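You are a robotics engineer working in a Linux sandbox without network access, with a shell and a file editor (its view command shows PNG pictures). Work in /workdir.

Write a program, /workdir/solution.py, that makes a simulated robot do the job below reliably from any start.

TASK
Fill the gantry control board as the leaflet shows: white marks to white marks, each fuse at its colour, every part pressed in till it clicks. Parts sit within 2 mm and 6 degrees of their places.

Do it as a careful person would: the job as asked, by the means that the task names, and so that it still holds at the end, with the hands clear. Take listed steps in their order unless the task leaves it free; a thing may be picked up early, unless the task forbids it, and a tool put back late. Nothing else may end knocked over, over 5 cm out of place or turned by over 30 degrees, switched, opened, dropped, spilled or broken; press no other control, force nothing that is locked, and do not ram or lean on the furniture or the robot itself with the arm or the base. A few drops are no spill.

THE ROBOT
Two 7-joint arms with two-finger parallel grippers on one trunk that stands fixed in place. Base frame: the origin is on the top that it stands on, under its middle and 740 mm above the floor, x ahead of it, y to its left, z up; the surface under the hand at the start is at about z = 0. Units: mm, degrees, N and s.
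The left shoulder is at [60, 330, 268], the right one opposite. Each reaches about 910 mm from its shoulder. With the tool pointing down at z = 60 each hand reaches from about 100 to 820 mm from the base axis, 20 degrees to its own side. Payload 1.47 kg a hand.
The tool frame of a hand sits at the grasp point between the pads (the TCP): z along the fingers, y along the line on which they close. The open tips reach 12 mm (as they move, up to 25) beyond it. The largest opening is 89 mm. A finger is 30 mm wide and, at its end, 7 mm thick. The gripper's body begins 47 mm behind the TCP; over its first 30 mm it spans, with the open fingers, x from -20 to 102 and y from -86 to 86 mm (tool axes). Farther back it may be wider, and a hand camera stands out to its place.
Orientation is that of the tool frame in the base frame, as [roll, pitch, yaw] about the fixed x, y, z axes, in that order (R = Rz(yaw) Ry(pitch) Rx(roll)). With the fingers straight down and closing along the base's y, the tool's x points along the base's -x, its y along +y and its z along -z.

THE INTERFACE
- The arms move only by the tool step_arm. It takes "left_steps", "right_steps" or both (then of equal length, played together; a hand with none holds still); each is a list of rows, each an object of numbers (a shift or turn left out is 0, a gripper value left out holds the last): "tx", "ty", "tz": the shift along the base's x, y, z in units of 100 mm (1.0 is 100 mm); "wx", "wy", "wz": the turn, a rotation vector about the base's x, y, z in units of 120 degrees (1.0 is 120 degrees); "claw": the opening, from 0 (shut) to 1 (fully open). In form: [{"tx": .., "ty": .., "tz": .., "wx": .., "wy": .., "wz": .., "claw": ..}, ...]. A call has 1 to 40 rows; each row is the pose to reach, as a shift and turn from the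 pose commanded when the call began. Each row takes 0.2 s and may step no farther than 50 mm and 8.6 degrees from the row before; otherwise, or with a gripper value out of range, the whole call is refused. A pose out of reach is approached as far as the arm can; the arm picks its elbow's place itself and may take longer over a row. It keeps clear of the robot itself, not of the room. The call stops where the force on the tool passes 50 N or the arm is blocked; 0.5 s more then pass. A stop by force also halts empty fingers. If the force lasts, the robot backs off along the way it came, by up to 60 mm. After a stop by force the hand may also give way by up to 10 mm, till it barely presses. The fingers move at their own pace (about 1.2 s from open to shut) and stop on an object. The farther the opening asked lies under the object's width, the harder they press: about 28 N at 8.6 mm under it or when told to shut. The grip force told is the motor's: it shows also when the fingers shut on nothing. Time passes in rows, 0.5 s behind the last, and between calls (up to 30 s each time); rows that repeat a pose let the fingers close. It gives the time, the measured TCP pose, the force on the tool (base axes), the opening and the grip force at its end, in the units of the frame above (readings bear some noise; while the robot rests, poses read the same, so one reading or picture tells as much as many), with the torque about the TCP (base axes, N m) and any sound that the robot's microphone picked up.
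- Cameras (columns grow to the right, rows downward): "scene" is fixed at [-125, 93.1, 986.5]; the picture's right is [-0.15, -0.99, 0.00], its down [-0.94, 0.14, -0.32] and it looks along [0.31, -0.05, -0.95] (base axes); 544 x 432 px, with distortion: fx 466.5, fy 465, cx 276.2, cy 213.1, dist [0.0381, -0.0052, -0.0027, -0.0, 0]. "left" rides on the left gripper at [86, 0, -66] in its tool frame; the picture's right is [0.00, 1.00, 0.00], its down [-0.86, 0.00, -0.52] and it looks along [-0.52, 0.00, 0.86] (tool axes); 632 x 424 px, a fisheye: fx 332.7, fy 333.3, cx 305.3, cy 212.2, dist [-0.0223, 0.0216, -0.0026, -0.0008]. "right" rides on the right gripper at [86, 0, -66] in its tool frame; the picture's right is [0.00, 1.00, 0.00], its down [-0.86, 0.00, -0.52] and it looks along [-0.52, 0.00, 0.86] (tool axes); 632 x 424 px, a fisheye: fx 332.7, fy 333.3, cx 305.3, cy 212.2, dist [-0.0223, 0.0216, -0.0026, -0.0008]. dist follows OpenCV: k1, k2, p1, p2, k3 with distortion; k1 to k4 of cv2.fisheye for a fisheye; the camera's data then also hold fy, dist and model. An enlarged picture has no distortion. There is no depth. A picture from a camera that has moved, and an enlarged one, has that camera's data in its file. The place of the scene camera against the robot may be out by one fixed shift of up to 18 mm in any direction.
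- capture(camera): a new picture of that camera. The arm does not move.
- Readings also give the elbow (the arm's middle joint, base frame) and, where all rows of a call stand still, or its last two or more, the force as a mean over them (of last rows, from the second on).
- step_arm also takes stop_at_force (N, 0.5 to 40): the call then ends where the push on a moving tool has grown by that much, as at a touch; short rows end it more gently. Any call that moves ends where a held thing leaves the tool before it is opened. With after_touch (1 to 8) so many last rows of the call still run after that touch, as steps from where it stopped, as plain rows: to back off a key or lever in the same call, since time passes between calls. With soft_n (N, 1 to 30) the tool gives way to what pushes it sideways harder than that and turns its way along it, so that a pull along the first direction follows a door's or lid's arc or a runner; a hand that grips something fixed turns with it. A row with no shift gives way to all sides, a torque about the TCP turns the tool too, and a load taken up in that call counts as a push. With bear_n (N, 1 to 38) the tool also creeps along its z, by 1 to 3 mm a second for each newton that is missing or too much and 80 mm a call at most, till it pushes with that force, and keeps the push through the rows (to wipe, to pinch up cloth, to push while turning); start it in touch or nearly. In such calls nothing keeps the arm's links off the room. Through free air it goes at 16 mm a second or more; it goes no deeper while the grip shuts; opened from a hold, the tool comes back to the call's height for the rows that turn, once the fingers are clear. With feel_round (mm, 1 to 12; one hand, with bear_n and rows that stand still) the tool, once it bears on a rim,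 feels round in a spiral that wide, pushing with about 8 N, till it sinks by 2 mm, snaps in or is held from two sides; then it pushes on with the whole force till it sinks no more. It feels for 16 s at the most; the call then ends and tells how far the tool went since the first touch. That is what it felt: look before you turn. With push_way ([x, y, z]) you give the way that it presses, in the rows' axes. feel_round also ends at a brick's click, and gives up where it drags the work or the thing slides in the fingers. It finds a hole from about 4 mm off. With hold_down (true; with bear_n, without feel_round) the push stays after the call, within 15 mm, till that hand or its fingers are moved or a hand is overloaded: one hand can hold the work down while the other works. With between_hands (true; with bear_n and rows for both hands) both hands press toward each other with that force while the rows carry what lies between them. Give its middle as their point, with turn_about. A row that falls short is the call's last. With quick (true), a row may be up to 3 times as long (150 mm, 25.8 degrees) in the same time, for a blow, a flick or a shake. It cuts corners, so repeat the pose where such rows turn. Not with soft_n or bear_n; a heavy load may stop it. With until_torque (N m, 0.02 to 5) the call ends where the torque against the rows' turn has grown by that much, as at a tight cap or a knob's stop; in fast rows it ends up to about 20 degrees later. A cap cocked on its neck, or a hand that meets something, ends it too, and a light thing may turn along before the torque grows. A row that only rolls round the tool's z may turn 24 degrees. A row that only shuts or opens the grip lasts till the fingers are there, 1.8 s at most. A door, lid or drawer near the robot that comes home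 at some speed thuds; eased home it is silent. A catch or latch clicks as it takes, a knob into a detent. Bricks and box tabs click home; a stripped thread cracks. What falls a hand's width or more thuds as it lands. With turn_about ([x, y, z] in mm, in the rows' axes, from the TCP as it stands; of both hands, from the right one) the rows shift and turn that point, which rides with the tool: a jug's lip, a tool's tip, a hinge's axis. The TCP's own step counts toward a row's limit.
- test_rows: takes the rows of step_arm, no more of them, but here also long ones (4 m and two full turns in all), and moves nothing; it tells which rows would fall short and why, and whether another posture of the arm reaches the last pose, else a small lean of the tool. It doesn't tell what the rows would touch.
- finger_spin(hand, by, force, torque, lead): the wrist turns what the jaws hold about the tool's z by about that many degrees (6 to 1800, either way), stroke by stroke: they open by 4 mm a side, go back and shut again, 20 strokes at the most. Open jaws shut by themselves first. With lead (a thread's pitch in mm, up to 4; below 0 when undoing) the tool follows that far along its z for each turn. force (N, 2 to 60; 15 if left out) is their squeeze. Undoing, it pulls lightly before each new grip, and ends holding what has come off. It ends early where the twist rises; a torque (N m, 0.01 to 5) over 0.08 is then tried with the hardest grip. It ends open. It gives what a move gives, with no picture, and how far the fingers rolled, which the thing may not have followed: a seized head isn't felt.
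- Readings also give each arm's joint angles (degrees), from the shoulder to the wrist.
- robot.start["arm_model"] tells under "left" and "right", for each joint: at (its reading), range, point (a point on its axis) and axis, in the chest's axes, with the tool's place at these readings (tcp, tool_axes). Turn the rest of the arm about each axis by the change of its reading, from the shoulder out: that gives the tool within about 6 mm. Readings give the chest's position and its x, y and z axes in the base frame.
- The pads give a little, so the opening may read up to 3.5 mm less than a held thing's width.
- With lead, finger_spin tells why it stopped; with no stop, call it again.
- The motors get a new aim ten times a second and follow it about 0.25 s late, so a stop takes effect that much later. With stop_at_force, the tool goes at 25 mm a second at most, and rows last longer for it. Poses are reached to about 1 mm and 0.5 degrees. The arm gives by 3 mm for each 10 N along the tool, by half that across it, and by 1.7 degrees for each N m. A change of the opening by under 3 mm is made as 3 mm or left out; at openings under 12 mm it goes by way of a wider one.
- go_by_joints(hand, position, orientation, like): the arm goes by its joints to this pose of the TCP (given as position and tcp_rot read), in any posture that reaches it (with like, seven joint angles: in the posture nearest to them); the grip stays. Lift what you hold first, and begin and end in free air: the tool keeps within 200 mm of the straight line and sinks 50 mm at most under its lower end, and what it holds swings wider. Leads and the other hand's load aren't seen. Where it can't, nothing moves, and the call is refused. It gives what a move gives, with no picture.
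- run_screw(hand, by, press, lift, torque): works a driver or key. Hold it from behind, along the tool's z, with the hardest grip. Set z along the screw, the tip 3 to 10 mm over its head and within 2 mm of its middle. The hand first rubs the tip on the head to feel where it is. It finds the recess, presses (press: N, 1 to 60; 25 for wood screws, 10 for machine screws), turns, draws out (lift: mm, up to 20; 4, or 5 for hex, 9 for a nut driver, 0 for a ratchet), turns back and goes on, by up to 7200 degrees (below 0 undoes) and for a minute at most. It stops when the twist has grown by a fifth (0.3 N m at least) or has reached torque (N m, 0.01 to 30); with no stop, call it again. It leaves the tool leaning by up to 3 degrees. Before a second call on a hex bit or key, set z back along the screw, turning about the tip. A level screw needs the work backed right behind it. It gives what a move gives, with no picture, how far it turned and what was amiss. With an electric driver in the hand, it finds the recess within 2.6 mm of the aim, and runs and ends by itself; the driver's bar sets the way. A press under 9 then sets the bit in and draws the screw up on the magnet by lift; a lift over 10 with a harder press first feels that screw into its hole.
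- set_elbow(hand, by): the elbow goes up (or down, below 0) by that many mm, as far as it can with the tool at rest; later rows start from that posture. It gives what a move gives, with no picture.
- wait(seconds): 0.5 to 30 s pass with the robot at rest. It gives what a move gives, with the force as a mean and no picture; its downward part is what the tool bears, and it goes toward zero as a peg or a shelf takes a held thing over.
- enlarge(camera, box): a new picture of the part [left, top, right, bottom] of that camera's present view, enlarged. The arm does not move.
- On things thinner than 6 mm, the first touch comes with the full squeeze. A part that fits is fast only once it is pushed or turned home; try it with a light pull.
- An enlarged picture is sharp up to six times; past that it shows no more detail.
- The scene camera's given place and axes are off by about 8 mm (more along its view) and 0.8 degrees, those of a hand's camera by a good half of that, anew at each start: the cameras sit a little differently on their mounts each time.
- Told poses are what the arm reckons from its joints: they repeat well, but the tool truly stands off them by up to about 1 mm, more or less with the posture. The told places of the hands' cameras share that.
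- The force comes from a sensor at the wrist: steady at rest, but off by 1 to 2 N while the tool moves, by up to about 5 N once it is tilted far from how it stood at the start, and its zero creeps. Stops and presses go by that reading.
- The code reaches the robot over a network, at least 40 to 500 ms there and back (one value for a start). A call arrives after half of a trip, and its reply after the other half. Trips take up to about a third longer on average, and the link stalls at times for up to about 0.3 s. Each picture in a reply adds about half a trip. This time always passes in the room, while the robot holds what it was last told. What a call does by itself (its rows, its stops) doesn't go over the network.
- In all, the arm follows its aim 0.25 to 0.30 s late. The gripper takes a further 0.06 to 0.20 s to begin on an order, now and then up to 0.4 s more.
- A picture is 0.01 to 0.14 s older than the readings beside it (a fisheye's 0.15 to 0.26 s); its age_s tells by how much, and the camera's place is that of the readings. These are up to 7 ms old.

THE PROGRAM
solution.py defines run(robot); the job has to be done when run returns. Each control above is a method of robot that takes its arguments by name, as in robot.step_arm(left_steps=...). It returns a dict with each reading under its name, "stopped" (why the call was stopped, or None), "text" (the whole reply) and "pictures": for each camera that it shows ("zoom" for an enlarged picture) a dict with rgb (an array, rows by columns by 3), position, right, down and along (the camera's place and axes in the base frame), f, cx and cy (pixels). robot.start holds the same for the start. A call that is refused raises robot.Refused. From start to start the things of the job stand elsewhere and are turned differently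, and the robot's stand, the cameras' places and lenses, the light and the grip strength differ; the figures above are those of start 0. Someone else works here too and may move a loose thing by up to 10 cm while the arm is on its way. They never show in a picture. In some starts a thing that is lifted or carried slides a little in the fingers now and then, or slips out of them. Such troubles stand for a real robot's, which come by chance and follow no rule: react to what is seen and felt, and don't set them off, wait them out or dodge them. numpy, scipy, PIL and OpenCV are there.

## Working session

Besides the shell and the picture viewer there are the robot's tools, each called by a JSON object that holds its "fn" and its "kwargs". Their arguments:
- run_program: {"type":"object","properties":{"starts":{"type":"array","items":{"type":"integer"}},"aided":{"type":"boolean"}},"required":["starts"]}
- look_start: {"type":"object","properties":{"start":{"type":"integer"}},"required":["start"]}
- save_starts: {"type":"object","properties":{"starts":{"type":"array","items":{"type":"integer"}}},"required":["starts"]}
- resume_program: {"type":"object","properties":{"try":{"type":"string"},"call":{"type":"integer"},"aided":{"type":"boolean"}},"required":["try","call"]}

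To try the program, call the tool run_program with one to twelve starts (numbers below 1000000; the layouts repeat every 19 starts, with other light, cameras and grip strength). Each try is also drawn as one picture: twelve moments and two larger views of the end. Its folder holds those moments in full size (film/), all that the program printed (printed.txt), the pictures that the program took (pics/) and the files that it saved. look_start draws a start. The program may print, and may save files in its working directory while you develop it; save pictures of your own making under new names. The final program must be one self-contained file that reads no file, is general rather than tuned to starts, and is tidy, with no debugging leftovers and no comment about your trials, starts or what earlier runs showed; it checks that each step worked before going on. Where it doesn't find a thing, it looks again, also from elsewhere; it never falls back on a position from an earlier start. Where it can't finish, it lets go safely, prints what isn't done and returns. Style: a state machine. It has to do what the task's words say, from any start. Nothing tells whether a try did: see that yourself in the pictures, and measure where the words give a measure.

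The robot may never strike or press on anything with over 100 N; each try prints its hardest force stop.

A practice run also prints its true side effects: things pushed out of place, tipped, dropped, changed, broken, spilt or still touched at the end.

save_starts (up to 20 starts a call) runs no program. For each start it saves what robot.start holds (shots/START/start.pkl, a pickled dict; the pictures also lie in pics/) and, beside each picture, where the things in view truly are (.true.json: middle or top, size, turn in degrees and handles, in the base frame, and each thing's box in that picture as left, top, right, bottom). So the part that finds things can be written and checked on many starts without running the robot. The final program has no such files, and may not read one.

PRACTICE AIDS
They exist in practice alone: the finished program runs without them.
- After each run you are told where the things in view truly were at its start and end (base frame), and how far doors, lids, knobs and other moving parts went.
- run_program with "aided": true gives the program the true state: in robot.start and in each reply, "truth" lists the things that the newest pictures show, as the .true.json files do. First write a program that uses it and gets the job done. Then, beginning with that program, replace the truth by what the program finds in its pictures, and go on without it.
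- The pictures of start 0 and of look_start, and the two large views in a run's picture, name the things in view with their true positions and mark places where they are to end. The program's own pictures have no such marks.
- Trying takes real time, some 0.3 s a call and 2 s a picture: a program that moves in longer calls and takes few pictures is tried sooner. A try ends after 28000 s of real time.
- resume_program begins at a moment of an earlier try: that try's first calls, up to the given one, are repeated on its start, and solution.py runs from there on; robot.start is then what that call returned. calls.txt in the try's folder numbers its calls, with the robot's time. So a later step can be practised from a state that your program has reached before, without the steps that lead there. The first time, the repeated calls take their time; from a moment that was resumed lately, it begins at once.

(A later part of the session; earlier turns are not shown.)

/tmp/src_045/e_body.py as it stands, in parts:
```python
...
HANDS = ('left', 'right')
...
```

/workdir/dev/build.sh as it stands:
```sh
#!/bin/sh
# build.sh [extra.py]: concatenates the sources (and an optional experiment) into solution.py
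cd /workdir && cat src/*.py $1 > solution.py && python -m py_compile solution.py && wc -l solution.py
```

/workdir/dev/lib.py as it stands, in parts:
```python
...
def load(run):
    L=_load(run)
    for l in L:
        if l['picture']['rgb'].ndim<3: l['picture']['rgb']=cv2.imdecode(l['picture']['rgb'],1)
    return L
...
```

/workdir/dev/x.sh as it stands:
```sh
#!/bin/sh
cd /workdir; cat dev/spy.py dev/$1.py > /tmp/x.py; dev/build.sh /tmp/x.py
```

```bash
cd /workdir && cat src/g_bench.py
```

```text
# ------------------------------------------------ the table and the way over it

@dataclass(eq=False)
class Part:
    kind: Kind
    pose: np.ndarray
    worth: float = 1.0
    support: float = 1.0

    @property
    def middle(self):
        return apply(self.pose, self.kind.shape.middle)

    @property
    def hull(self):
        return apply(self.pose, self.kind.shape.hull)

    @property
    def boxes(self):
        return posed(self.pose, self.kind.shape.boxes)


@dataclass
class Bench:
    """What is known to be on the table."""
    board: np.ndarray = None
    leaflet: np.ndarray = None
    holder: np.ndarray = None
    loose: list = field(default_factory=list)
    doubtful: list = field(default_factory=list)
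    seated: dict = field(default_factory=dict)

    def tall_things(self):
        leaflet = block((380, 900), about(2000), (0, 270)) if self.leaflet is None else posed(self.leaflet, LEAFLET_BOXES)
        return np.vstack([MAST, leaflet] + ([] if self.board is None else [posed(shift(*self.board[:3, 3]), SURROUNDINGS)]))

    def furniture(self):
        """The boxes of the table, the board and the holder."""
        return np.vstack([TABLE] + [posed(pose, own) for pose, own in ((self.board, BOARD_BOXES), (self.holder, HOLDER.boxes))
                                    if pose is not None])

    def floor(self, point):
        """The height of what a thing at this point would lie on."""
        boxes = self.furniture()
        local = ((point - boxes[:, :3])[:, None] @ boxes[:, 6:].reshape(-1, 3, 3))[:, 0]
        return (boxes[:, 2] + boxes[:, 5])[(np.abs(local) < boxes[:, 3:6])[:, :2].all(1)].max(initial=0.0)

    def off_board(self, point):
        """How far a point lies beside the board."""
        return norm(np.maximum(np.abs(apply(inverse(self.board), point)) - BOARD.high, 0)[:2])

    def missing(self, found=()):
        """The kinds of which more are needed than are seated or among these parts."""
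        have = [part.kind for part in (*self.seated.values(), *found)]
        return [kind for kind in KINDS if have.count(kind) < sum(socket.kind is kind for socket in SOCKETS)]

    def crowding(self, socket):
        """The loose parts that lie on the board close to a socket."""
        seated = Part(socket.kind, self.board @ socket.seat).boxes
        return [part for part in self.loose if self.off_board(part.middle) < 5 and least_gap(part.boxes, seated) < 20]

    def clashes(self, part):
        """Whether a part cannot be where it seems, as a socket or a seated part takes that room."""
        taken = np.vstack([posed(self.board, BOARD.boxes[1:]), *(other.boxes for other in self.seated.values())])
        return least_gap(part.boxes[part.kind.shape.boxes[:, 2] > 0], taken) < -5

    def sunk_in(self, part):
        """How deep a part seems to reach into the table or the board."""
        hull = part.hull
        over_board = (np.abs(apply(inverse(self.board), hull)) < BOARD.high - 2)[:, :2].all(1)
        return (BOARD_TOP * over_board - hull[:, 2]).max()

    def grounded(self, part):
        """The part with its lowest point on the floor, if it seems to be near it."""
        lowest = min(part.hull, key=lambda corner: corner[2])
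        above = min((lowest[2] - floor for floor in (0.0, self.floor(lowest), self.floor(part.middle))), key=abs)
        return replace(part, pose=moved(part.pose, -above * Z)) if abs(above) < 3.5 else part

    def obstacles(self, but=None):
        """The boxes of all that is known, the table's first."""
        parts = [part.boxes for part in (*self.loose, *self.seated.values()) if part is not but]
        return np.vstack([self.furniture(), self.tall_things(), *parts])


def gaps_to(boxes, obstacles, far):
    """The gap between a set of boxes and each obstacle, or far where it is larger."""
    near = (point_gaps(boxes[:, :3], obstacles) - np.linalg.norm(boxes[:, 3:6], axis=1)[:, None]) < far
    gaps = np.full(len(obstacles), float(far))
    if near.any():
        gaps[near.any(0)] = np.minimum(box_gaps(boxes[near.any(1)], obstacles[near.any(0)]).min(0), far)
    return gaps


def least_gap(boxes, obstacles, far=60.0):
    return gaps_to(boxes, obstacles, far).min()


def gaps_along(boxes, ways, obstacles):
    """The least gap between a set of boxes and the obstacles after each of these shifts."""
    shifted = boxes + np.pad(ways, ((0, 0), (0, 12)))[:, None]
    return box_gaps(shifted.reshape(-1, 15), obstacles).reshape(len(ways), -1).min(1)


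def ball_gap(first, first_radii, second, second_radii):
    return (np.linalg.norm(first[:, None] - second, axis=2) - first_radii[:, None] - second_radii).min()


def hand_boxes(opening):
    return np.vstack([finger_boxes(opening, opening), palm_boxes(opening)])


OPEN_HAND = hand_boxes(FULL_OPENING)


class Mover:
    """Plans and makes the arms' moves through free air."""

    # An idle arm waits turned a little or far outward, whichever leaves the other one room.
    PARKED = np.array([[-20.0, -30, 0, 130, 0, 80, 0], [-90.0, 0, 0, 103, 0, 90, 0]])
    READY = np.array([30.0, -25, 0, 120, 0, 85, 0])
    AIR = 12.0
    CRUISING_HEIGHT = 60.0
    LEAST_ELBOW_BEND = 42.0

    def __init__(self, rig, bench):
        self.rig, self.bench = rig, bench
        self.held = {hand: None for hand in HANDS}
        self.postures, self.stopped_short_of = {}, []

    def body(self, hand):
        """The boxes of a hand and of what it holds, in the tool's frame."""
        boxes = hand_boxes(self.rig.opening(hand))
        return boxes if self.held[hand] is None else np.vstack([boxes, self.held[hand].boxes])

    def arm_room(self, hand, joints):
        """How far the links of an arm stay from the table and the tall things on it."""
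        arm = self.rig.arms[hand]
        things = np.vstack([self.bench.tall_things(), block((-300, 900), about(2000), (-100, 35))])
        moving = arm.ball_links >= 3
        return (point_gaps(arm.balls(joints)[moving], things).min(1) - arm.radii[moving]).min()

    def own_room(self, hand, joints, body):
        """How far a hand and its forearm stay from that arm's foot and upper arm."""
        arm = self.rig.arms[hand]
        balls, inner, outer = arm.balls(joints), arm.ball_links <= 2, arm.ball_links >= 5
        return min(ball_gap(balls[inner], arm.radii[inner], balls[outer], arm.radii[outer]),
                   (point_gaps(balls[inner], posed(arm.pose(joints), body)).min(1) - arm.radii[inner]).min())

    def room_between(self, hand, joints, body, other_joints, other_body):
        """How far the links of each arm stay from the other arm and its hand."""
        arm, other = self.rig.arms[hand], self.rig.arms[OTHER[hand]]
        balls, other_balls = arm.balls(joints), other.balls(other_joints)
        return min(ball_gap(balls, arm.radii, other_balls, other.radii),
                   (point_gaps(balls, posed(other.pose(other_joints), other_body)).min(1) - arm.radii).min(),
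                   (point_gaps(other_balls, posed(arm.pose(joints), body)).min(1) - other.radii).min())

    def posture(self, hand, pose, body):
        """Joint angles for a pose while the other arm is parked, and a cost for how near
        they come to the joints' limits and the arms to each other; or None."""
        arm, key = self.rig.arms[hand], (hand, *(pose[:3, 3] // 20), *(10 * pose[:3, :3]).round().ravel())
        if key not in self.postures:
            self.postures[key] = arm.solve(pose)
        joints = None if self.postures[key] is None else arm.solve(pose, self.postures[key])
        if joints is None or joints[3] < self.LEAST_ELBOW_BEND or self.arm_room(hand, joints) < self.AIR / 2:
            return None
        own = self.own_room(hand, joints, body)
        between = max(self.room_between(hand, joints, body, parked, OPEN_HAND) for parked in self.PARKED)
        if own < -10 or between < 2:
            return None
        spare = np.minimum(joints - arm.limits[:, 0], arm.limits[:, 1] - joints)
        cramped = np.maximum(0, 1 - spare / (30, 15, 30, 12, 30, 20, 35))
        tight = np.maximum(0, [(20 - own) / 10, (25 - between) / 10, min(25 - joints[5], 40) / 20, (65 - joints[3]) / 15])
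        return joints, 3 * cramped @ cramped + tight @ tight

    def way_test(self, hand, start, end):
        """A test of whether the arm can swing between two postures on its way from start to end. It has to
        keep off what is known, and above what else may lie about but for a steep way up and down."""
        arm, other = self.rig.arms[hand], OTHER[hand]
        body, other_body = self.body(hand), self.body(other)
        obstacles = np.vstack([self.bench.obstacles(), posed(self.rig.tool(other), other_body)])
        ends = [posed(arm.pose(joints), body) for joints in (start, end)]

        def room(joints):
            return np.r_[gaps_to(posed(arm.pose(joints), body), obstacles, self.AIR + 2),
                         self.arm_room(hand, joints), self.own_room(hand, joints, body),
                         self.room_between(hand, joints, body, self.rig.joints(other), other_body)]

        def high_enough(joints):
            boxes = posed(arm.pose(joints), body)
            allowed = [box_gaps(at, TABLE)[:, 0] - 10 + 1.2 * np.linalg.norm((boxes - at)[:, :2], axis=1) for at in ends]
            return (box_gaps(boxes, TABLE)[:, 0] > np.minimum(np.minimum(*allowed), self.CRUISING_HEIGHT)).all()

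        def is_free(first, second):
            count = int(np.abs((second - first) * (1, 1, 1, 1, 0.6, 0.6, 0.3)).max() / 2) + 3
            samples = np.linspace(first, second, count)[1:]
            return all((room(joints) > needed).all() and high_enough(joints) for k in (3, 1, 2, 0) for joints in samples[k::4])

        needed = np.minimum(np.minimum(room(start), room(end)) - 1, self.AIR)
        needed[-2:] -= 5
        return is_free

    def stops_near(self, hand, pose, joints):
        """Poses, with their joint angles, that may lead into or out of a pose: above it, behind it and toward the open."""
        arm = self.rig.arms[hand]
        slant = Z + unit((arm.pose(self.READY) - pose)[:3, 3] * (1, 1, 0))
        poses = [moved(pose, way) for way in (50 * Z, 130 * Z, -60 * pose[:3, 2], 40 * slant, 100 * slant)]
        return [stop for stop in ((pose, arm.solve(pose, joints)) for pose in poses) if stop[1] is not None]

    def route(self, hand, pose, joints):
        """The quickest chain of stops, each a pose with its joint angles, that leads to a pose in free air."""
        arm, start = self.rig.arms[hand], (self.rig.aim[hand], self.rig.joints(hand))
        ready = [np.r_[first, self.READY[1:6], last] for first in (self.READY[0], -30) for last in (start[1][6], joints[6])]
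        stops = [start, *self.stops_near(hand, *start), *((arm.pose(at), at) for at in ready),
                 *self.stops_near(hand, pose, joints), (pose, joints)]
        angles = np.array([stop[1] for stop in stops])
        seconds = 1 + np.abs(angles[:, None] - angles).max(2) / 40
        test = self.way_test(hand, start[1], joints)
        is_free = lru_cache(None)(lambda a, b: test(angles[a], angles[b]))
        while True:
            before, chain = dijkstra(seconds, indices=0, return_predecessors=True)[1], [len(stops) - 1]
            while chain[0] > 0:
                chain.insert(0, before[chain[0]])
            if chain[0] < 0:
                raise Trouble(f'the {hand} hand has no free way to {pose[:3, 3].round()}')
            blocked = next((leg for leg in zip(chain, chain[1:]) if not is_free(*leg)), None)
            if blocked is None:
                return [stops[i] for i in chain[1:]]
            seconds[blocked] = np.inf

    def swing(self, hand, pose, joints):
        """Go one leg by the joints; in halves where it bends far or is refused, and a short piece then straight."""
        arm, now = self.rig.arms[hand], self.rig.joints(hand)
        path = np.array([arm.pose(at)[:3, 3] for at in np.linspace(now, joints, 13)])
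        chord = np.linspace(path[0], path[-1], 13)
        if np.linalg.norm(path - chord, axis=1).max() < 150 and path[:, 2].min() > chord[:, 2].min() - 30:
            try:
                return self.rig.swing(hand, pose, joints)
            except Refusal:
                if np.abs(joints - now).max() < 20:
                    if not self.rig.reaches(hand, pose):
                        raise
                    return self.rig.glide(hand, pose)
        self.swing(hand, arm.pose((now + joints) / 2), (now + joints) / 2)
        return self.swing(hand, pose, joints)

    def travel(self, hand, pose, joints):
        """Take a hand to a pose while the other arm stays where it is."""
        for stop in self.route(hand, pose, joints):
            self.swing(hand, *stop)

    def park(self, hand, joints=PARKED[0]):
        now = self.rig.joints(hand)
        joints = np.r_[joints[:6], np.clip(now[6], -60, 60)]
        if np.abs(now - joints).max() > 8:
            self.travel(hand, self.rig.arms[hand].pose(joints), joints)

    def go(self, hand, pose, joints):
        """Park the other arm out of the way, and take a hand to a pose."""
        other, body = OTHER[hand], self.body(hand)
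        parked = max(self.PARKED, key=lambda parked: min(self.room_between(hand, joints, body, parked, OPEN_HAND), 50)
                     - abs(parked[0] - self.rig.joints(other)[0]) / 20)
        if not works(self.park, other, parked):
            self.park(hand)
            self.park(other, parked)
        self.travel(hand, pose, joints)

    def sight_is_free(self, hand, joints, eye, target):
        line = np.linspace(target, eye, 16)[1:-2]
        arms = [(self.rig.arms[hand], joints), (self.rig.arms[OTHER[hand]], self.PARKED[0])]
        things = MAST if self.bench.leaflet is None else self.bench.tall_things()
        return (point_gaps(line, things).min() > 5
                and all(ball_gap(line, np.zeros(len(line)), arm.balls(at), arm.radii) > 10 for arm, at in arms))

    def face(self, hand, target, distance, slants=(0, 15, 30), bearings=range(0, 360, 60), rolls=range(0, 360, 45)):
        """Turn a hand's camera on a point from a distance. It looks down at one of the
        slants, from one of the bearings; a roll is the heading of the picture's rows."""
        body, now, obstacles = OPEN_HAND, self.rig.joints(hand), self.bench.obstacles()
        options = []
        for slant in slants:
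            if len(options) > 2 and min(option[0] for option in options) < slant / 10:
                break
            for bearing, roll in itertools.product(bearings if slant else (0,), rolls):
                eye = target + distance * unit(Z + np.tan(np.radians(slant)) * level(bearing))
                pose = axes(level(roll), target - eye, eye) @ turn(X, 6) @ inverse(CAMERA_IN_TOOL)
                tried = any(norm((pose - other)[:3, 3]) < 50 for other in self.stopped_short_of)
                posture = not tried and least_gap(posed(pose, body), obstacles) > self.AIR and self.posture(hand, pose, body)
                if posture and self.own_room(hand, posture[0], body) > 25:
                    joints, strain = posture
                    hidden = not self.sight_is_free(hand, joints, eye, target)
                    options.append((strain + np.abs(joints - now).max() / 200 + slant / 10 + 5 * hidden, pose, joints))
        for _, pose, joints in sorted(options, key=lambda option: option[0])[:3]:
            try:
                if works(self.go, hand, pose, joints):
                    return
            except Stopped:
                self.stopped_short_of.append(pose)
                raise
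        raise Trouble(f'the {hand} camera cannot be turned on {target.round()}')
```

```bash
cd /workdir && ls runs/045_start88; head -c 1500 runs/045_start88/printed.txt; echo; awk '{print $1,$2,$4}' runs/045_start88/calls.txt | sed -n '300,400p' | tr '\n' ';'
```

```text
calls.txt
film
film.png
pics
printed.txt
solution.py
Traceback (most recent call last):
  File "solution.py", line 1175, in swing
    return self.rig.swing(hand, pose, joints)
           ~~~~~~~~~~~~~~^^^^^^^^^^^^^^^^^^^^
  File "solution.py", line 895, in swing
    stopped = self.call('go_by_joints', hand=hand, like=joints.tolist(), **pose_arguments(pose))['stopped']
              ~~~~~~~~~^^^^^^^^^^^^^^^^^^^^^^^^^^^^^^^^^^^^^^^^^^^^^^^^^^^^^^^^^^^^^^^^^^^^^^^^^
  File "solution.py", line 841, in call
    raise Refusal(f'{control} was refused: {refusal}') from None
<run_path>.Refusal: go_by_joints was refused: it found no way there; nothing moved

During handling of the above exception, another exception occurred:

Traceback (most recent call last):
  File "solution.py", line 2743, in run
    Job(robot).run()
    ~~~~~~~~~~~~~~^^
  File "solution.py", line 2525, in run
    state = state()
  File "solution.py", line 2670, in insert
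    self.clicked = self.hands.insert(self.socket, self.move)
                   ~~~~~~~~~~~~~~~~~^^^^^^^^^^^^^^^^^^^^^^^^
  File "solution.py", line 2425, in insert
    self.mover.go(*self.short_of(move, (pins + 10) * Z))
    ~~~~~~~~~~~~~^^^^^^^^^^^^^^^^^^^^^^^^^^^^^^^^^^^^^^^
  File "solution.py", line 1200, in go
    if not works(self.park, other, parked):
           ~~~~~^^^^^^^^^^^^
300 494.7 go_by_joints;301 496.8 go_by_joints;302 497.9 go_by_joints;303 499.1 wait;304 499.3 enlarge;305 500.6 go_by_joints;306 500.8 test_rows;307 503.3 step_arm;308 505.1 step_arm;309 505.3 test_rows;310 507.5 step_arm;311 508.7 wait;312 508.9 enlarge;313 510.9 go_by_joints;314 511.9 go_by_joints;315 513.1 wait;316 513.4 enlarge;317 514.5 go_by_joints;318 515.7 wait;319 515.9 enlarge;320 517.1 go_by_joints;321 525.5 step_arm;322 526.8 step_arm;323 527.1 test_rows;324 528.6 step_arm;325 529.8 wait;326 530.0 enlarge;327 533.7 step_arm;328 537.4 go_by_joints;329 538.6 go_by_joints;330 539.8 wait;331 540.0 enlarge;332 541.2 go_by_joints;333 541.4 test_rows;334 544.0 step_arm;335 545.7 step_arm;336 545.9 test_rows;337 548.1 step_arm;338 549.3 wait;339 549.5 enlarge;340 552.4 go_by_joints;341 553.1 test_rows;342 555.4 step_arm;343 556.0 test_rows;344 557.2 step_arm;345 557.9 test_rows;346 558.8 step_arm;347 559.5 test_rows;348 560.4 step_arm;349 561.0 test_rows;350 562.0 step_arm;351 562.8 test_rows;352 563.7 step_arm;353 564.4 test_rows;354 565.3 step_arm;355 566.0 test_rows;356 567.0 step_arm;357 567.6 test_rows;358 568.5 step_arm;359 569.2 test_rows;360 570.2 step_arm;361 570.8 test_rows;362 571.8 step_arm;363 572.4 test_rows;364 573.4 step_arm;365 574.0 test_rows;366 575.0 step_arm;367 575.6 test_rows;368 576.6 step_arm;369 577.2 test_rows;370 578.2 step_arm;371 578.8 test_rows;372 579.8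 step_arm;373 580.5 test_rows;374 581.4 step_arm;375 582.1 test_rows;376 583.0 step_arm;377 583.6 test_rows;378 584.6 step_arm;379 585.2 test_rows;380 586.2 step_arm;381 586.9 test_rows;382 587.8 step_arm;383 588.5 test_rows;384 589.4 step_arm;385 590.1 test_rows;386 591.0 step_arm;387 591.7 test_rows;388 592.6 step_arm;389 593.3 test_rows;390 594.2 step_arm;391 594.9 test_rows;392 595.8 step_arm;393 596.5 test_rows;394 597.4 step_arm;395 598.0 test_rows;396 599.0 step_arm;397 599.8 test_rows;398 600.7 step_arm;399 601.4 test_rows;400 602.3 step_arm;
```

```bash
cd /workdir && cat src/e_body.py
```

```text
# ------------------------------------------------------- the robot's body

HANDS = ('left', 'right')
OTHER = {'left': 'right', 'right': 'left'}
SIDE = {'left': 1.0, 'right': -1.0}
FULL_OPENING = 89.0
PAD_HALF_WIDTH, FINGER_THICKNESS = 15.0, 7.0
CAMERA_IN_TOOL = frame(np.column_stack([Y, unit((-0.855, 0, -0.519)), unit((-0.519, 0, 0.855))]), (86, 0, -66))
MAST = np.array([block((-110, 44), about(80), (0, 45)), block((-110, 48), about(48), (0, 100)),
                 block((-200, 0), about(48), (0, 1100))])
TABLE = block((-300, 900), about(2000), (-100, 0))[None]


def tip_reach(opening):
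    """How far the fingertips stand beyond the TCP."""
    return 25.1 - 50 + np.sqrt(50 ** 2 - ((opening - 22) / 2) ** 2)


def finger_boxes(narrow, wide):
    """The room that the fingers take between two openings, in the tool's frame."""
    tip, inner, outer = tip_reach(np.clip(22, narrow, wide)), narrow / 2, wide / 2
    spans = [(about(2 * PAD_HALF_WIDTH), FINGER_THICKNESS, (tip - 41, tip)), (about(17), 13.0, (tip - 36, tip - 7))]
    return np.array([block(x, (side * inner, side * (outer + thickness)), z)
                     for x, thickness, z in spans for side in (1, -1)])


def palm_boxes(opening):
    """The gripper above its fingers, with the camera and the wrist, in the tool's frame."""
    return np.array([block(about(28), about(opening + 36), (-48, tip_reach(opening) - 34)),
                     block(about(18), about(104 + 0.8 * opening), (-88, -24)),
                     block((-26, 33), about(104), (-100, -44)), block((-37, 37), about(104), (-150, -100)),
                     block((-58, -26), about(42), (-120, -75)), block((72, 110), about(46), (-100, -55)),
                     block((30, 85), about(14), (-128, -85))])


def finger_shape(opening):
    """What the fingers hide from a camera."""
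    shape = Shape()
    for box in np.vstack([finger_boxes(opening, opening), palm_boxes(opening)[1:3]]):
        shape.box('black', *zip(box[:3] - box[3:6] - 1.0, box[:3] + box[3:6] + 1.0))
    return shape.finish(1000.0)


class Arm:
    """The kinematics of one arm, and balls that stand for its links."""

    # Each ball: the joints before it, its place when all joints read 0 (from the
    # arm's foot, y toward the robot's middle) and its radius.
    BALLS = ([(0, (0, 0, z), 73 if z < 60 else 66) for z in (10, 45, 85, 125, 160, 195)]
             + [(1, (0, y, z), 66) for y, z in ((0, 230), (-5, 270), (35, 268))]
             + [(2, (0, 72, z), 56) for z in (262, 305, 350, 395)] + [(2, (0, 15, 430), 56)]
             + [(3, (10, 0, 495), 52), (3, (52, 0, 561), 58), (4, (45, 55, 561), 50), (4, (45, -55, 561), 50)]
             + [(4, (-25, 0, z), 48) for z in (640, 690, 740)]
             + [(5, (-25, 0, 790), 48), (5, (-25, 0, 845), 58), (5, (-25, 35, 900), 48), (5, (-25, -35, 900), 48)]
             + [(6, (-101, 0, z), 46) for z in (880, 920, 960, 1000)])
    MARGINS = np.array([(6, 4, 6, 8, 6, 4, 8), (-6, -4, -6, -3, -6, -4, -8)])

    def __init__(self, hand, start):
        model, chest = start['arm_model'][hand], np.array(start['chest position'])
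        self.limits = np.array(model['range'], float)
        self.points, self.axes = np.array(model['point']) + chest, unit(model['axis'])
        links = self.links(-np.array(model['at']))
        self.tool = links[7] @ frame(squared_up(np.array(model['tool_axes']).T), np.array(model['tcp']) + chest)
        self.points = np.array([apply(link, point) for link, point in zip(links, self.points)])
        self.axes = np.array([link[:3, :3] @ axis for link, axis in zip(links, self.axes)])
        self.foot, self.side = self.points[0] * (1, 1, 0), SIDE[hand]
        self.ball_links = np.array([ball[0] for ball in self.BALLS])
        self.ball_places = np.array([ball[1] for ball in self.BALLS]) * (1, -self.side, 1) + self.foot
        self.radii = np.array([ball[2] for ball in self.BALLS], float)

    def links(self, joints):
        links = [np.eye(4)]
        for point, axis, angle in zip(self.points, self.axes, np.radians(joints)):
            rotation = cv2.Rodrigues(axis * angle)[0]
            links.append(links[-1] @ frame(rotation, point - rotation @ point))
        return np.array(links)

    def pose(self, joints):
        return self.links(joints)[7] @ self.tool

    def balls(self, joints):
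        links = self.links(joints)[self.ball_links]
        return (links[:, :3, :3] @ self.ball_places[..., None])[..., 0] + links[:, :3, 3]

    def solve(self, pose, near=None):
        """Joint angles for a tool pose, well inside their limits, or None. Without
        angles to stay near, the elbow is up and the wrist as straight as it can be."""
        if near is not None:
            return self.settle(pose, np.array(near, float), False)
        wrist = pose[:3, 3] - 220 * pose[:3, 2] - self.foot
        far = norm(wrist[:2])
        joints = np.array([-self.side * heading(wrist), (far - 330) / 8, 0, np.clip(215 - far / 4.5, 60, 170), 0, 50, 0])
        flange = self.links(joints)[4][:3, :3].T @ pose[:3, 2]
        options = []
        for roll, bend in itertools.product(range(-120, 121, 30), range(-20, 141, 20)):
            trial = np.r_[0, 0, 0, 0, roll, bend]
            direction = turn(self.axes[4], roll)[:3, :3] @ turn(self.axes[5], bend)[:3, :3] @ self.tool[:3, 2]
            options.append((direction @ flange - abs(roll) / 3000, trial[4], trial[5]))
        joints[4:6] = max(options)[1:]
        rest = self.pose(joints)[:3, :3].T @ pose[:3, 0]
        joints[6] = heading(rest) * np.sign(self.axes[6] @ self.tool[:3, 2])
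        return self.settle(pose, joints, True)

    def settle(self, pose, joints, straighten):
        ease = np.array([1, 1, 0.5, 1, 0.8, 1, 1])
        for count in range(40):
            links = self.links(joints)
            now = links[7] @ self.tool
            error = np.r_[(pose - now)[:3, 3] / 300, cv2.Rodrigues(pose[:3, :3] @ now[:3, :3].T)[0].ravel()]
            shaping = straighten and count < 8
            if norm(error) < 1e-3 and not shaping:
                low, high = self.limits.T + self.MARGINS
                return joints if ((joints > low) & (joints < high)).all() else None
            spin = (links[:7, :3, :3] @ self.axes[..., None])[..., 0]
            pivots = (links[:7, :3, :3] @ self.points[..., None])[..., 0] + links[:7, :3, 3]
            slopes = np.c_[np.cross(spin, now[:3, 3] - pivots) / 300, spin].T * ease
            wish = -np.radians(joints) * (0, 0, 0.8, 0, 0.05, 0, 0) * shaping
            step = wish + slopes.T @ np.linalg.solve(slopes @ slopes.T + 1e-4 * np.eye(6), error - slopes @ wish)
            joints = joints + np.degrees(ease * step * min(1.0, 0.5 / max(np.abs(step).max(), 1e-9)))
            if straighten:
                joints[[0, 2, 4, 6]] = wrap(joints[[0, 2, 4, 6]])
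        return None
```

```bash
cd /workdir && cat > dev/x_joints.py <<'EOF'
def run(robot):
    r = robot.wait(seconds=0.5)
    for h in HANDS: print(h, r[h + '_joint angles'], r[h + '_position'], r[h + '_tcp_rot'], r[h + '_gripper_width'])
    first = pickle.load(open('/workdir/runs/043_start2007/start.pkl', 'rb'))
    print(first['arm_model']['left']['range'])
    pickle.dump({k: v for k, v in r.items() if k != 'pictures'}, open('now.pkl', 'wb'))
EOF
dev/x.sh x_joints; ls runs/045_start88/film | head -20; sed -n '330,346p' runs/045_start88/calls.txt
```

```text
2885 solution.py
00_0s.png
01_48s.png
02_95s.png
03_209s.png
04_329s.png
05_507s.png
06_732s.png
07_901s.png
08_1107s.png
09_1433s.png
10_1761s.png
11_2122s.png
330 539.8 s wait
331 540.0 s enlarge
332 541.2 s go_by_joints
333 541.4 s test_rows
334 544.0 s step_arm
335 545.7 s step_arm
336 545.9 s test_rows
337 548.1 s step_arm
338 549.3 s wait
339 549.5 s enlarge
340 552.4 s go_by_joints
341 553.1 s test_rows
342 555.4 s step_arm
343 556.0 s test_rows
344 557.2 s step_arm
345 557.9 s test_rows
346 558.8 s step_arm
```

{"fn": "resume_program", "kwargs": {"try": "045_start88", "call": 339}}

```text
start 88: the program ran to its end; ended at 551 s after 1 calls; force stops 0; side effects: cb terminal1 is still touched; picture: runs/046_start88/film.png
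truly, at the start (base frame, mm): purple stepper driver middle [361.0, 370.0, 12.0], turned 34.0 degrees; green terminal block middle [91.0, 123.0, 12.0], turned -109.0 degrees; purple stepper driver middle [234.0, 372.0, 12.0], turned -178.0 degrees; green terminal block middle [79.0, 232.0, 12.0], turned 113.0 degrees; purple stepper driver middle [321.0, 439.0, 12.0], turned 77.0 degrees; green terminal block middle [143.0, 65.0, 7.0], turned -80.0 degrees; red fuse middle [300.0, 58.0, 7.0], turned 92.0 degrees; blue fuse middle [345.0, 81.0, 3.0], turned -89.0 degrees; yellow fuse middle [235.0, -22.0, 3.0], turned 36.0 degrees; black relay middle [314.0, 379.0, 18.0], turned 16.0 degrees; black relay middle [278.0, 496.0, 18.0], turned 35.0 degrees; blue processor module middle [54.0, 448.0, 10.0], turned 134.0 degrees; brown capacitor middle [116.0, -93.0, 9.0], turned 114.0 degrees; control board leaflet middle [504.0, 207.0, 133.0], turned -88.0 degrees; dark output flange middle [252.0, 700.0, 26.0], turned -80.0 degrees; pink parts holder middle [175.0, -41.0, 8.0], turned -65.0 degrees
truly, at the end (base frame, mm): purple stepper driver middle [251.0, 227.0, 26.0], turned -90.0 degrees; green terminal block middle [301.0, 227.0, 27.0], turned -89.0 degrees; purple stepper driver middle [251.0, 179.0, 26.0], turned -90.0 degrees; green terminal block middle [79.0, 232.0, 77.0], turned 112.0 degrees; purple stepper driver middle [251.0, 275.0, 26.0], turned -90.0 degrees; green terminal block middle [301.0, 275.0, 26.0], turned -90.0 degrees; red fuse middle [300.0, 58.0, 7.0], turned 92.0 degrees; blue fuse middle [345.0, 81.0, 3.0], turned -89.0 degrees; yellow fuse middle [235.0, -22.0, 3.0], turned 36.0 degrees; black relay middle [314.0, 379.0, 18.0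], turned 16.0 degrees; black relay middle [278.0, 496.0, 18.0], turned 35.0 degrees; blue processor module middle [267.0, 92.0, 24.0], turned -90.0 degrees; brown capacitor middle [116.0, -93.0, 9.0], turned 114.0 degrees; pink parts holder middle [175.0, -41.0, 8.0], turned -65.0 degrees; red cam middle [53.0, 779.0, 5.0], turned -55.0 degrees; blue cam middle [53.0, 721.0, 5.0], turned -135.0 degrees
left [-84.8, -0.2, -5.1, 103.3, 0.0, 89.8, 60.2] [60.8, 752.0, 302.0] [-168.8, 6.3, 150.6] 20.0
right [91.2, 15.3, -4.3, 127.2, 36.7, 19.5, 122.2] [85.0, 217.4, 102.2] [179.4, 23.8, -67.9] 13.2
[[-175.0, 175.0], [-116.0, 118.0], [-175.0, 175.0], [-3.0, 181.0], [-175.0, 175.0], [-95.0, 178.0], [-175.0, 175.0]]
```

{"fn": "resume_program", "kwargs": {"try": "045_start88", "call": 340}}

```text
start 88: the program ran to its end; ended at 553 s after 1 calls; force stops 0; side effects: cb terminal1 is still touched; picture: runs/047_start88/film.png
truly, at the start (base frame, mm): purple stepper driver middle [361.0, 370.0, 12.0], turned 34.0 degrees; green terminal block middle [91.0, 123.0, 12.0], turned -109.0 degrees; purple stepper driver middle [234.0, 372.0, 12.0], turned -178.0 degrees; green terminal block middle [79.0, 232.0, 12.0], turned 113.0 degrees; purple stepper driver middle [321.0, 439.0, 12.0], turned 77.0 degrees; green terminal block middle [143.0, 65.0, 7.0], turned -80.0 degrees; red fuse middle [300.0, 58.0, 7.0], turned 92.0 degrees; blue fuse middle [345.0, 81.0, 3.0], turned -89.0 degrees; yellow fuse middle [235.0, -22.0, 3.0], turned 36.0 degrees; black relay middle [314.0, 379.0, 18.0], turned 16.0 degrees; black relay middle [278.0, 496.0, 18.0], turned 35.0 degrees; blue processor module middle [54.0, 448.0, 10.0], turned 134.0 degrees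; brown capacitor middle [116.0, -93.0, 9.0], turned 114.0 degrees; control board leaflet middle [504.0, 207.0, 133.0], turned -88.0 degrees; dark output flange middle [252.0, 700.0, 26.0], turned -80.0 degrees; pink parts holder middle [175.0, -41.0, 8.0], turned -65.0 degrees
truly, at the end (base frame, mm): purple stepper driver middle [251.0, 227.0, 26.0], turned -90.0 degrees; green terminal block middle [301.0, 227.0, 27.0], turned -89.0 degrees; purple stepper driver middle [251.0, 179.0, 26.0], turned -90.0 degrees; green terminal block middle [79.0, 232.0, 77.0], turned 112.0 degrees; purple stepper driver middle [251.0, 275.0, 26.0], turned -90.0 degrees; green terminal block middle [301.0, 275.0, 26.0], turned -90.0 degrees; red fuse middle [300.0, 58.0, 7.0], turned 92.0 degrees; blue fuse middle [345.0, 81.0, 3.0], turned -89.0 degrees; yellow fuse middle [235.0, -22.0, 3.0], turned 36.0 degrees; black relay middle [314.0, 379.0, 18.0], turned 16.0 degrees; black relay middle [278.0, 496.0, 18.0], turned 35.0 degrees; blue processor module middle [267.0, 92.0, 24.0], turned -90.0 degrees; brown capacitor middle [116.0, -93.0, 9.0], turned 114.0 degrees; pink parts holder middle [175.0, -41.0, 8.0], turned -65.0 degrees; dark output flange middle [252.0, 700.0, 26.0], turned -80.0 degrees; teal lobed disc middle [146.0, 646.0, 5.0], turned -58.0 degrees
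left [-51.8, -15.0, -3.2, 116.5, -0.1, 85.0, 60.0] [273.6, 636.2, 317.9] [-174.6, 3.9, 115.0] 20.0
right [91.3, 15.4, -4.3, 127.2, 36.6, 19.4, 122.2] [84.8, 217.7, 102.2] [179.4, 23.8, -67.9] 13.2
[[-175.0, 175.0], [-116.0, 118.0], [-175.0, 175.0], [-3.0, 181.0], [-175.0, 175.0], [-95.0, 178.0], [-175.0, 175.0]]
```

{"fn": "resume_program", "kwargs": {"try": "045_start88", "call": 360}}

```text
start 88: the program ran to its end; ended at 567 s after 1 calls; force stops 0; side effects: cb terminal1 is still touched; picture: runs/048_start88/film.png
truly, at the start (base frame, mm): purple stepper driver middle [361.0, 370.0, 12.0], turned 34.0 degrees; green terminal block middle [91.0, 123.0, 12.0], turned -109.0 degrees; purple stepper driver middle [234.0, 372.0, 12.0], turned -178.0 degrees; green terminal block middle [79.0, 232.0, 12.0], turned 113.0 degrees; purple stepper driver middle [321.0, 439.0, 12.0], turned 77.0 degrees; green terminal block middle [143.0, 65.0, 7.0], turned -80.0 degrees; red fuse middle [300.0, 58.0, 7.0], turned 92.0 degrees; blue fuse middle [345.0, 81.0, 3.0], turned -89.0 degrees; yellow fuse middle [235.0, -22.0, 3.0], turned 36.0 degrees; black relay middle [314.0, 379.0, 18.0], turned 16.0 degrees; black relay middle [278.0, 496.0, 18.0], turned 35.0 degrees; blue processor module middle [54.0, 448.0, 10.0], turned 134.0 degrees; brown capacitor middle [116.0, -93.0, 9.0], turned 114.0 degrees; control board leaflet middle [504.0, 207.0, 133.0], turned -88.0 degrees; dark output flange middle [252.0, 700.0, 26.0], turned -80.0 degrees; pink parts holder middle [175.0, -41.0, 8.0], turned -65.0 degrees
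truly, at the end (base frame, mm): purple stepper driver middle [251.0, 227.0, 26.0], turned -90.0 degrees; green terminal block middle [301.0, 227.0, 27.0], turned -89.0 degrees; purple stepper driver middle [251.0, 179.0, 26.0], turned -90.0 degrees; green terminal block middle [79.0, 232.0, 77.0], turned 112.0 degrees; purple stepper driver middle [251.0, 275.0, 26.0], turned -90.0 degrees; green terminal block middle [301.0, 275.0, 26.0], turned -90.0 degrees; red fuse middle [300.0, 58.0, 7.0], turned 92.0 degrees; blue fuse middle [345.0, 81.0, 3.0], turned -89.0 degrees; yellow fuse middle [235.0, -22.0, 3.0], turned 36.0 degrees; black relay middle [314.0, 379.0, 18.0], turned 16.0 degrees; black relay middle [278.0, 496.0, 18.0], turned 35.0 degrees; blue processor module middle [267.0, 92.0, 24.0], turned -90.0 degrees; brown capacitor middle [116.0, -93.0, 9.0], turned 114.0 degrees; pink parts holder middle [175.0, -41.0, 8.0], turned -65.0 degrees; control board leaflet middle [504.0, 207.0, 133.0], turned -88.0 degrees; bronze bush middle [69.0, 602.0, 5.0], turned -90.0 degrees
left [-40.9, -31.7, 15.6, 129.3, 8.1, 81.4, 51.7] [364.4, 442.5, 322.9] [179.9, -0.2, 80.4] 20.0
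right [91.3, 15.4, -4.3, 127.2, 36.6, 19.4, 122.2] [84.8, 217.5, 102.0] [179.4, 23.8, -67.9] 12.8
[[-175.0, 175.0], [-116.0, 118.0], [-175.0, 175.0], [-3.0, 181.0], [-175.0, 175.0], [-95.0, 178.0], [-175.0, 175.0]]
```

```bash
cd /workdir && grep -n "while " src/*.py; python3 - <<'EOF'
import ast
t = ast.parse(open('/tmp/solution_045.py').read())
for n in ast.walk(t):
    if isinstance(n, ast.FunctionDef):
        for c in ast.walk(n):
            if isinstance(c, ast.Call):
                f = c.func
                name = f.id if isinstance(f, ast.Name) else f.attr if isinstance(f, ast.Attribute) and isinstance(f.value, ast.Name) and f.value.id == 'self' else None
                if name == n.name: print('recursive', n.name, c.lineno)
EOF
cat src/i_scout.py
```

```text
src/g_bench.py:160:        """Joint angles for a pose while the other arm is parked, and a cost for how near
src/g_bench.py:221:        while True:
src/g_bench.py:223:            while chain[0] > 0:
src/g_bench.py:249:        """Take a hand to a pose while the other arm stays where it is."""
src/j_grasp.py:136:        """The move to a pose while the other arm is parked, or None."""
src/l_job.py:36:        while state:
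recursive swing 1181
recursive swing 1182


# ------------------------------------------------------------ looking round

class Scout:
    """Takes the cameras round the table and keeps the bench up to date."""

    TILES = [(hand, np.array([x, y, 0.0])) for hand, ys in (('left', (425, 210)), ('right', (-5, -220)))
             for y, way in zip(ys, (1, -1)) for x in (130, 340, 530)[::way]]

    def __init__(self, mover):
        self.mover, self.rig, self.bench = mover, mover.rig, mover.bench
        self.mistaken, self.tours = [], 0

    def look(self, hand, point, radius, but=None):
        """A view that knows what stands in its way."""
        view = self.rig.look(hand, point, radius)
        if self.bench.leaflet is not None:
            view.blockers.append((CARD, self.bench.leaflet @ CARD_IN_LEAFLET))
        view.blockers += [(part.kind.shape, part.pose) for socket, part in self.bench.seated.items() if socket is not but]
        return view

    def overlook(self, hand, point, radius):
        """A wide view from high up, with the fingers opened out of its way."""
        if self.rig.opening(hand) < FULL_OPENING - 5:
            self.rig.grip(hand, FULL_OPENING)
        return self.look(hand, point, radius)

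    def tour(self):
        """Views of the whole table: from straight above at first, from a new side each later time."""
        slants, bearings = ((0, 15, 30), range(0, 360, 60)) if not self.tours else (
            (22, 10), [110 * self.tours + a for a in (-40, 0, 40)])
        self.tours += 1
        views = []
        for hand, spot in self.TILES:
            if works(self.mover.face, hand, spot, 430, slants, bearings, range(0, 360, 90)):
                views.append((hand, self.overlook(hand, spot, 165)))
        return views

    def calibrate_cameras(self):
        """Find how each camera sits on its hand, by looking at the board from all sides."""
        middle, views = apply(self.bench.board, BOARD.middle), []
        for hand in HANDS[::-1]:
            body, stations = self.mover.body(hand), []
            for bearing in range(0, 360, 72):
                pose = axes(level(bearing), -Z, np.r_[min(middle[0], 235), middle[1], 175] + 20 * level(bearing))
                posture = self.mover.posture(hand, pose, body)
                if posture and posture[1] < 3 and least_gap(posed(pose, body), self.bench.obstacles()) > Mover.AIR:
                    stations.append((pose, posture[0]))
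            way = np.sign(self.rig.joints(hand)[6]) or 1
            for pose, joints in sorted(stations, key=lambda station: -way * station[1][6]):
                if works(self.mover.go, hand, pose, joints):
                    views.append((hand, self.look(hand, middle, 135)))
        self.bench.board, self.rig.correction = calibrate(views, self.bench.board)

    def survey(self):
        """Find the board, the leaflet, the holder and the loose parts."""
        tour, errors = self.tour(), dict(self.rig.correction)
        views = [view for _, view in tour]
        if self.bench.leaflet is None:
            self.bench.board = find_flat(views, COARSE_BOARD)
            if self.bench.board is None:
                raise Trouble('the board is not in sight')
            self.bench.board[2, 3] = 0.0
            self.calibrate_cameras()
            for hand, view in tour:
                view.camera = view.camera @ inverse(errors[hand]) @ self.rig.correction[hand]
            self.bench.leaflet = find_leaflet(views)
            if self.bench.leaflet is None:
                raise Trouble('the leaflet is not in sight')
            for view in views:
                view.blockers.append((CARD, self.bench.leaflet @ CARD_IN_LEAFLET))
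        if self.bench.holder is None:
            self.bench.holder = find_holder(views)
        self.take_stock(views)

    def chance(self, part):
        """How far a sighting is to be believed: less on the crowded board, beyond the
        own bench and where nothing was found before, and not at all among others' things."""
        misleading = self.bench.off_board(part.middle) == 0 or not -370 < part.middle[1] - self.bench.board[1, 3] < 320
        wrong = sum(part.kind is other.kind and norm((part.middle - other.middle)[:2]) < 12 for other in self.mistaken)
        return 0.6 ** (misleading + wrong) * (point_gaps(part.middle[None], self.bench.tall_things()).min() > 0)

    def take_stock(self, views, near=None):
        """Add the parts that these views show to what is known. Weak sightings
        and those beyond the number still missing are kept as doubtful."""
        known = self.bench.loose
        seen = [part for view in views for part in find_parts(view, self.bench.missing(), self.bench)]
        for part in seen + known:
            part.worth *= self.chance(part) if part in seen else 0.5 if self.should_show(views, part) else 1.0
        self.sort_out(seen, known)
        sure = [part for part in self.bench.loose if part.worth > 0.33 or part in known and not self.should_show(views, part)]
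        for kind in self.bench.missing(sure):
            seen += self.glimpses(views, kind, sure, near)
        self.sort_out(seen, known)

    def sort_out(self, seen, known):
        self.bench.loose, self.bench.doubtful = [], []
        for part in distinct(part for part in seen + known if not self.bench.clashes(part)):
            if part.kind in self.bench.missing(self.bench.loose) and (part.worth > LEAST_WORTH or part in known):
                self.bench.loose.append(part)
            elif part in seen and part.worth > 0.08:
                self.bench.doubtful.append(part)

    def glimpses(self, views, kind, sure, near):
        """What may be a part that lies in an unusual way, at the spots
        of its colour; the nearer to a point, the likelier."""
        spots = []
        for view in views:
            for spot, strength in spots_of(view, kind, [*self.bench.seated.values(), *sure]):
                middle = view.at_height(view.project(spot), self.bench.floor(spot) + 0.4 * kind.shape.span)
                nearness = 1.0 if near is None else np.exp(-norm((spot - near)[:2]) / 600)
                spots.append((min(0.7 + strength, 1.1) * nearness, view, Part(kind, about_middle(kind.shape, np.eye(4), middle))))
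        spots.sort(key=lambda spot: -spot[0] * self.chance(spot[2]))
        found = [(weight, glimpse(view, kind, guess.middle)) for weight, view, guess in spots[:10]]
        return [replace(part, worth=weight * part.worth * self.chance(part)) for weight, part in found]

    @staticmethod
    def should_show(views, part):
        return any(view.shows(part.hull, 25).all() for view in views)

    @staticmethod
    def nearer_hand(point):
        return 'left' if point[1] > 20 else 'right'

    def search_near(self, point):
        """Look over the table round a point."""
        hand = self.nearer_hand(point)
        self.mover.face(hand, point, 380)
        self.take_stock([self.overlook(hand, point, 150)], point)

    def inspect(self, part):
        """Measure a part from three sides. Gives None where it is not there."""
        middle, views = part.middle, []
        nearer = self.nearer_hand(middle)
        hand = next((hand for hand in (nearer, OTHER[nearer]) if works(self.mover.face, hand, middle, 215, (28, 15, 40))), None)
        if hand is None:
            return None
        views.append(self.overlook(hand, middle, 48))
        for side in heading(views[0].eye - middle) + np.array([120, 240]):
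            if works(self.mover.face, hand, middle, 215, (30, 42, 18), side + np.array([0, -30, 30])):
                views.append(self.overlook(hand, middle, 48))
        return measure(views, part.kind, middle, self.bench)

    def confirmed(self, part, careful):
        """A sighting made sure of and entered as a loose part. Where nothing
        is there, the table round it is searched instead and None is given."""
        plain = not careful and part.worth > 0.45 and part.kind.rests[0] is Z and lean(part.pose[:3, 2]) < 10
        seen, trusted = part if plain else self.inspect(part), part in self.bench.loose
        (self.bench.loose if trusted else self.bench.doubtful).remove(part)
        if seen and not self.bench.clashes(seen):
            self.bench.loose.append(self.bench.grounded(seen))
            return self.bench.loose[-1]
        self.mistaken.append(part)
        if trusted:
            self.search_near(part.middle)
        return None
```

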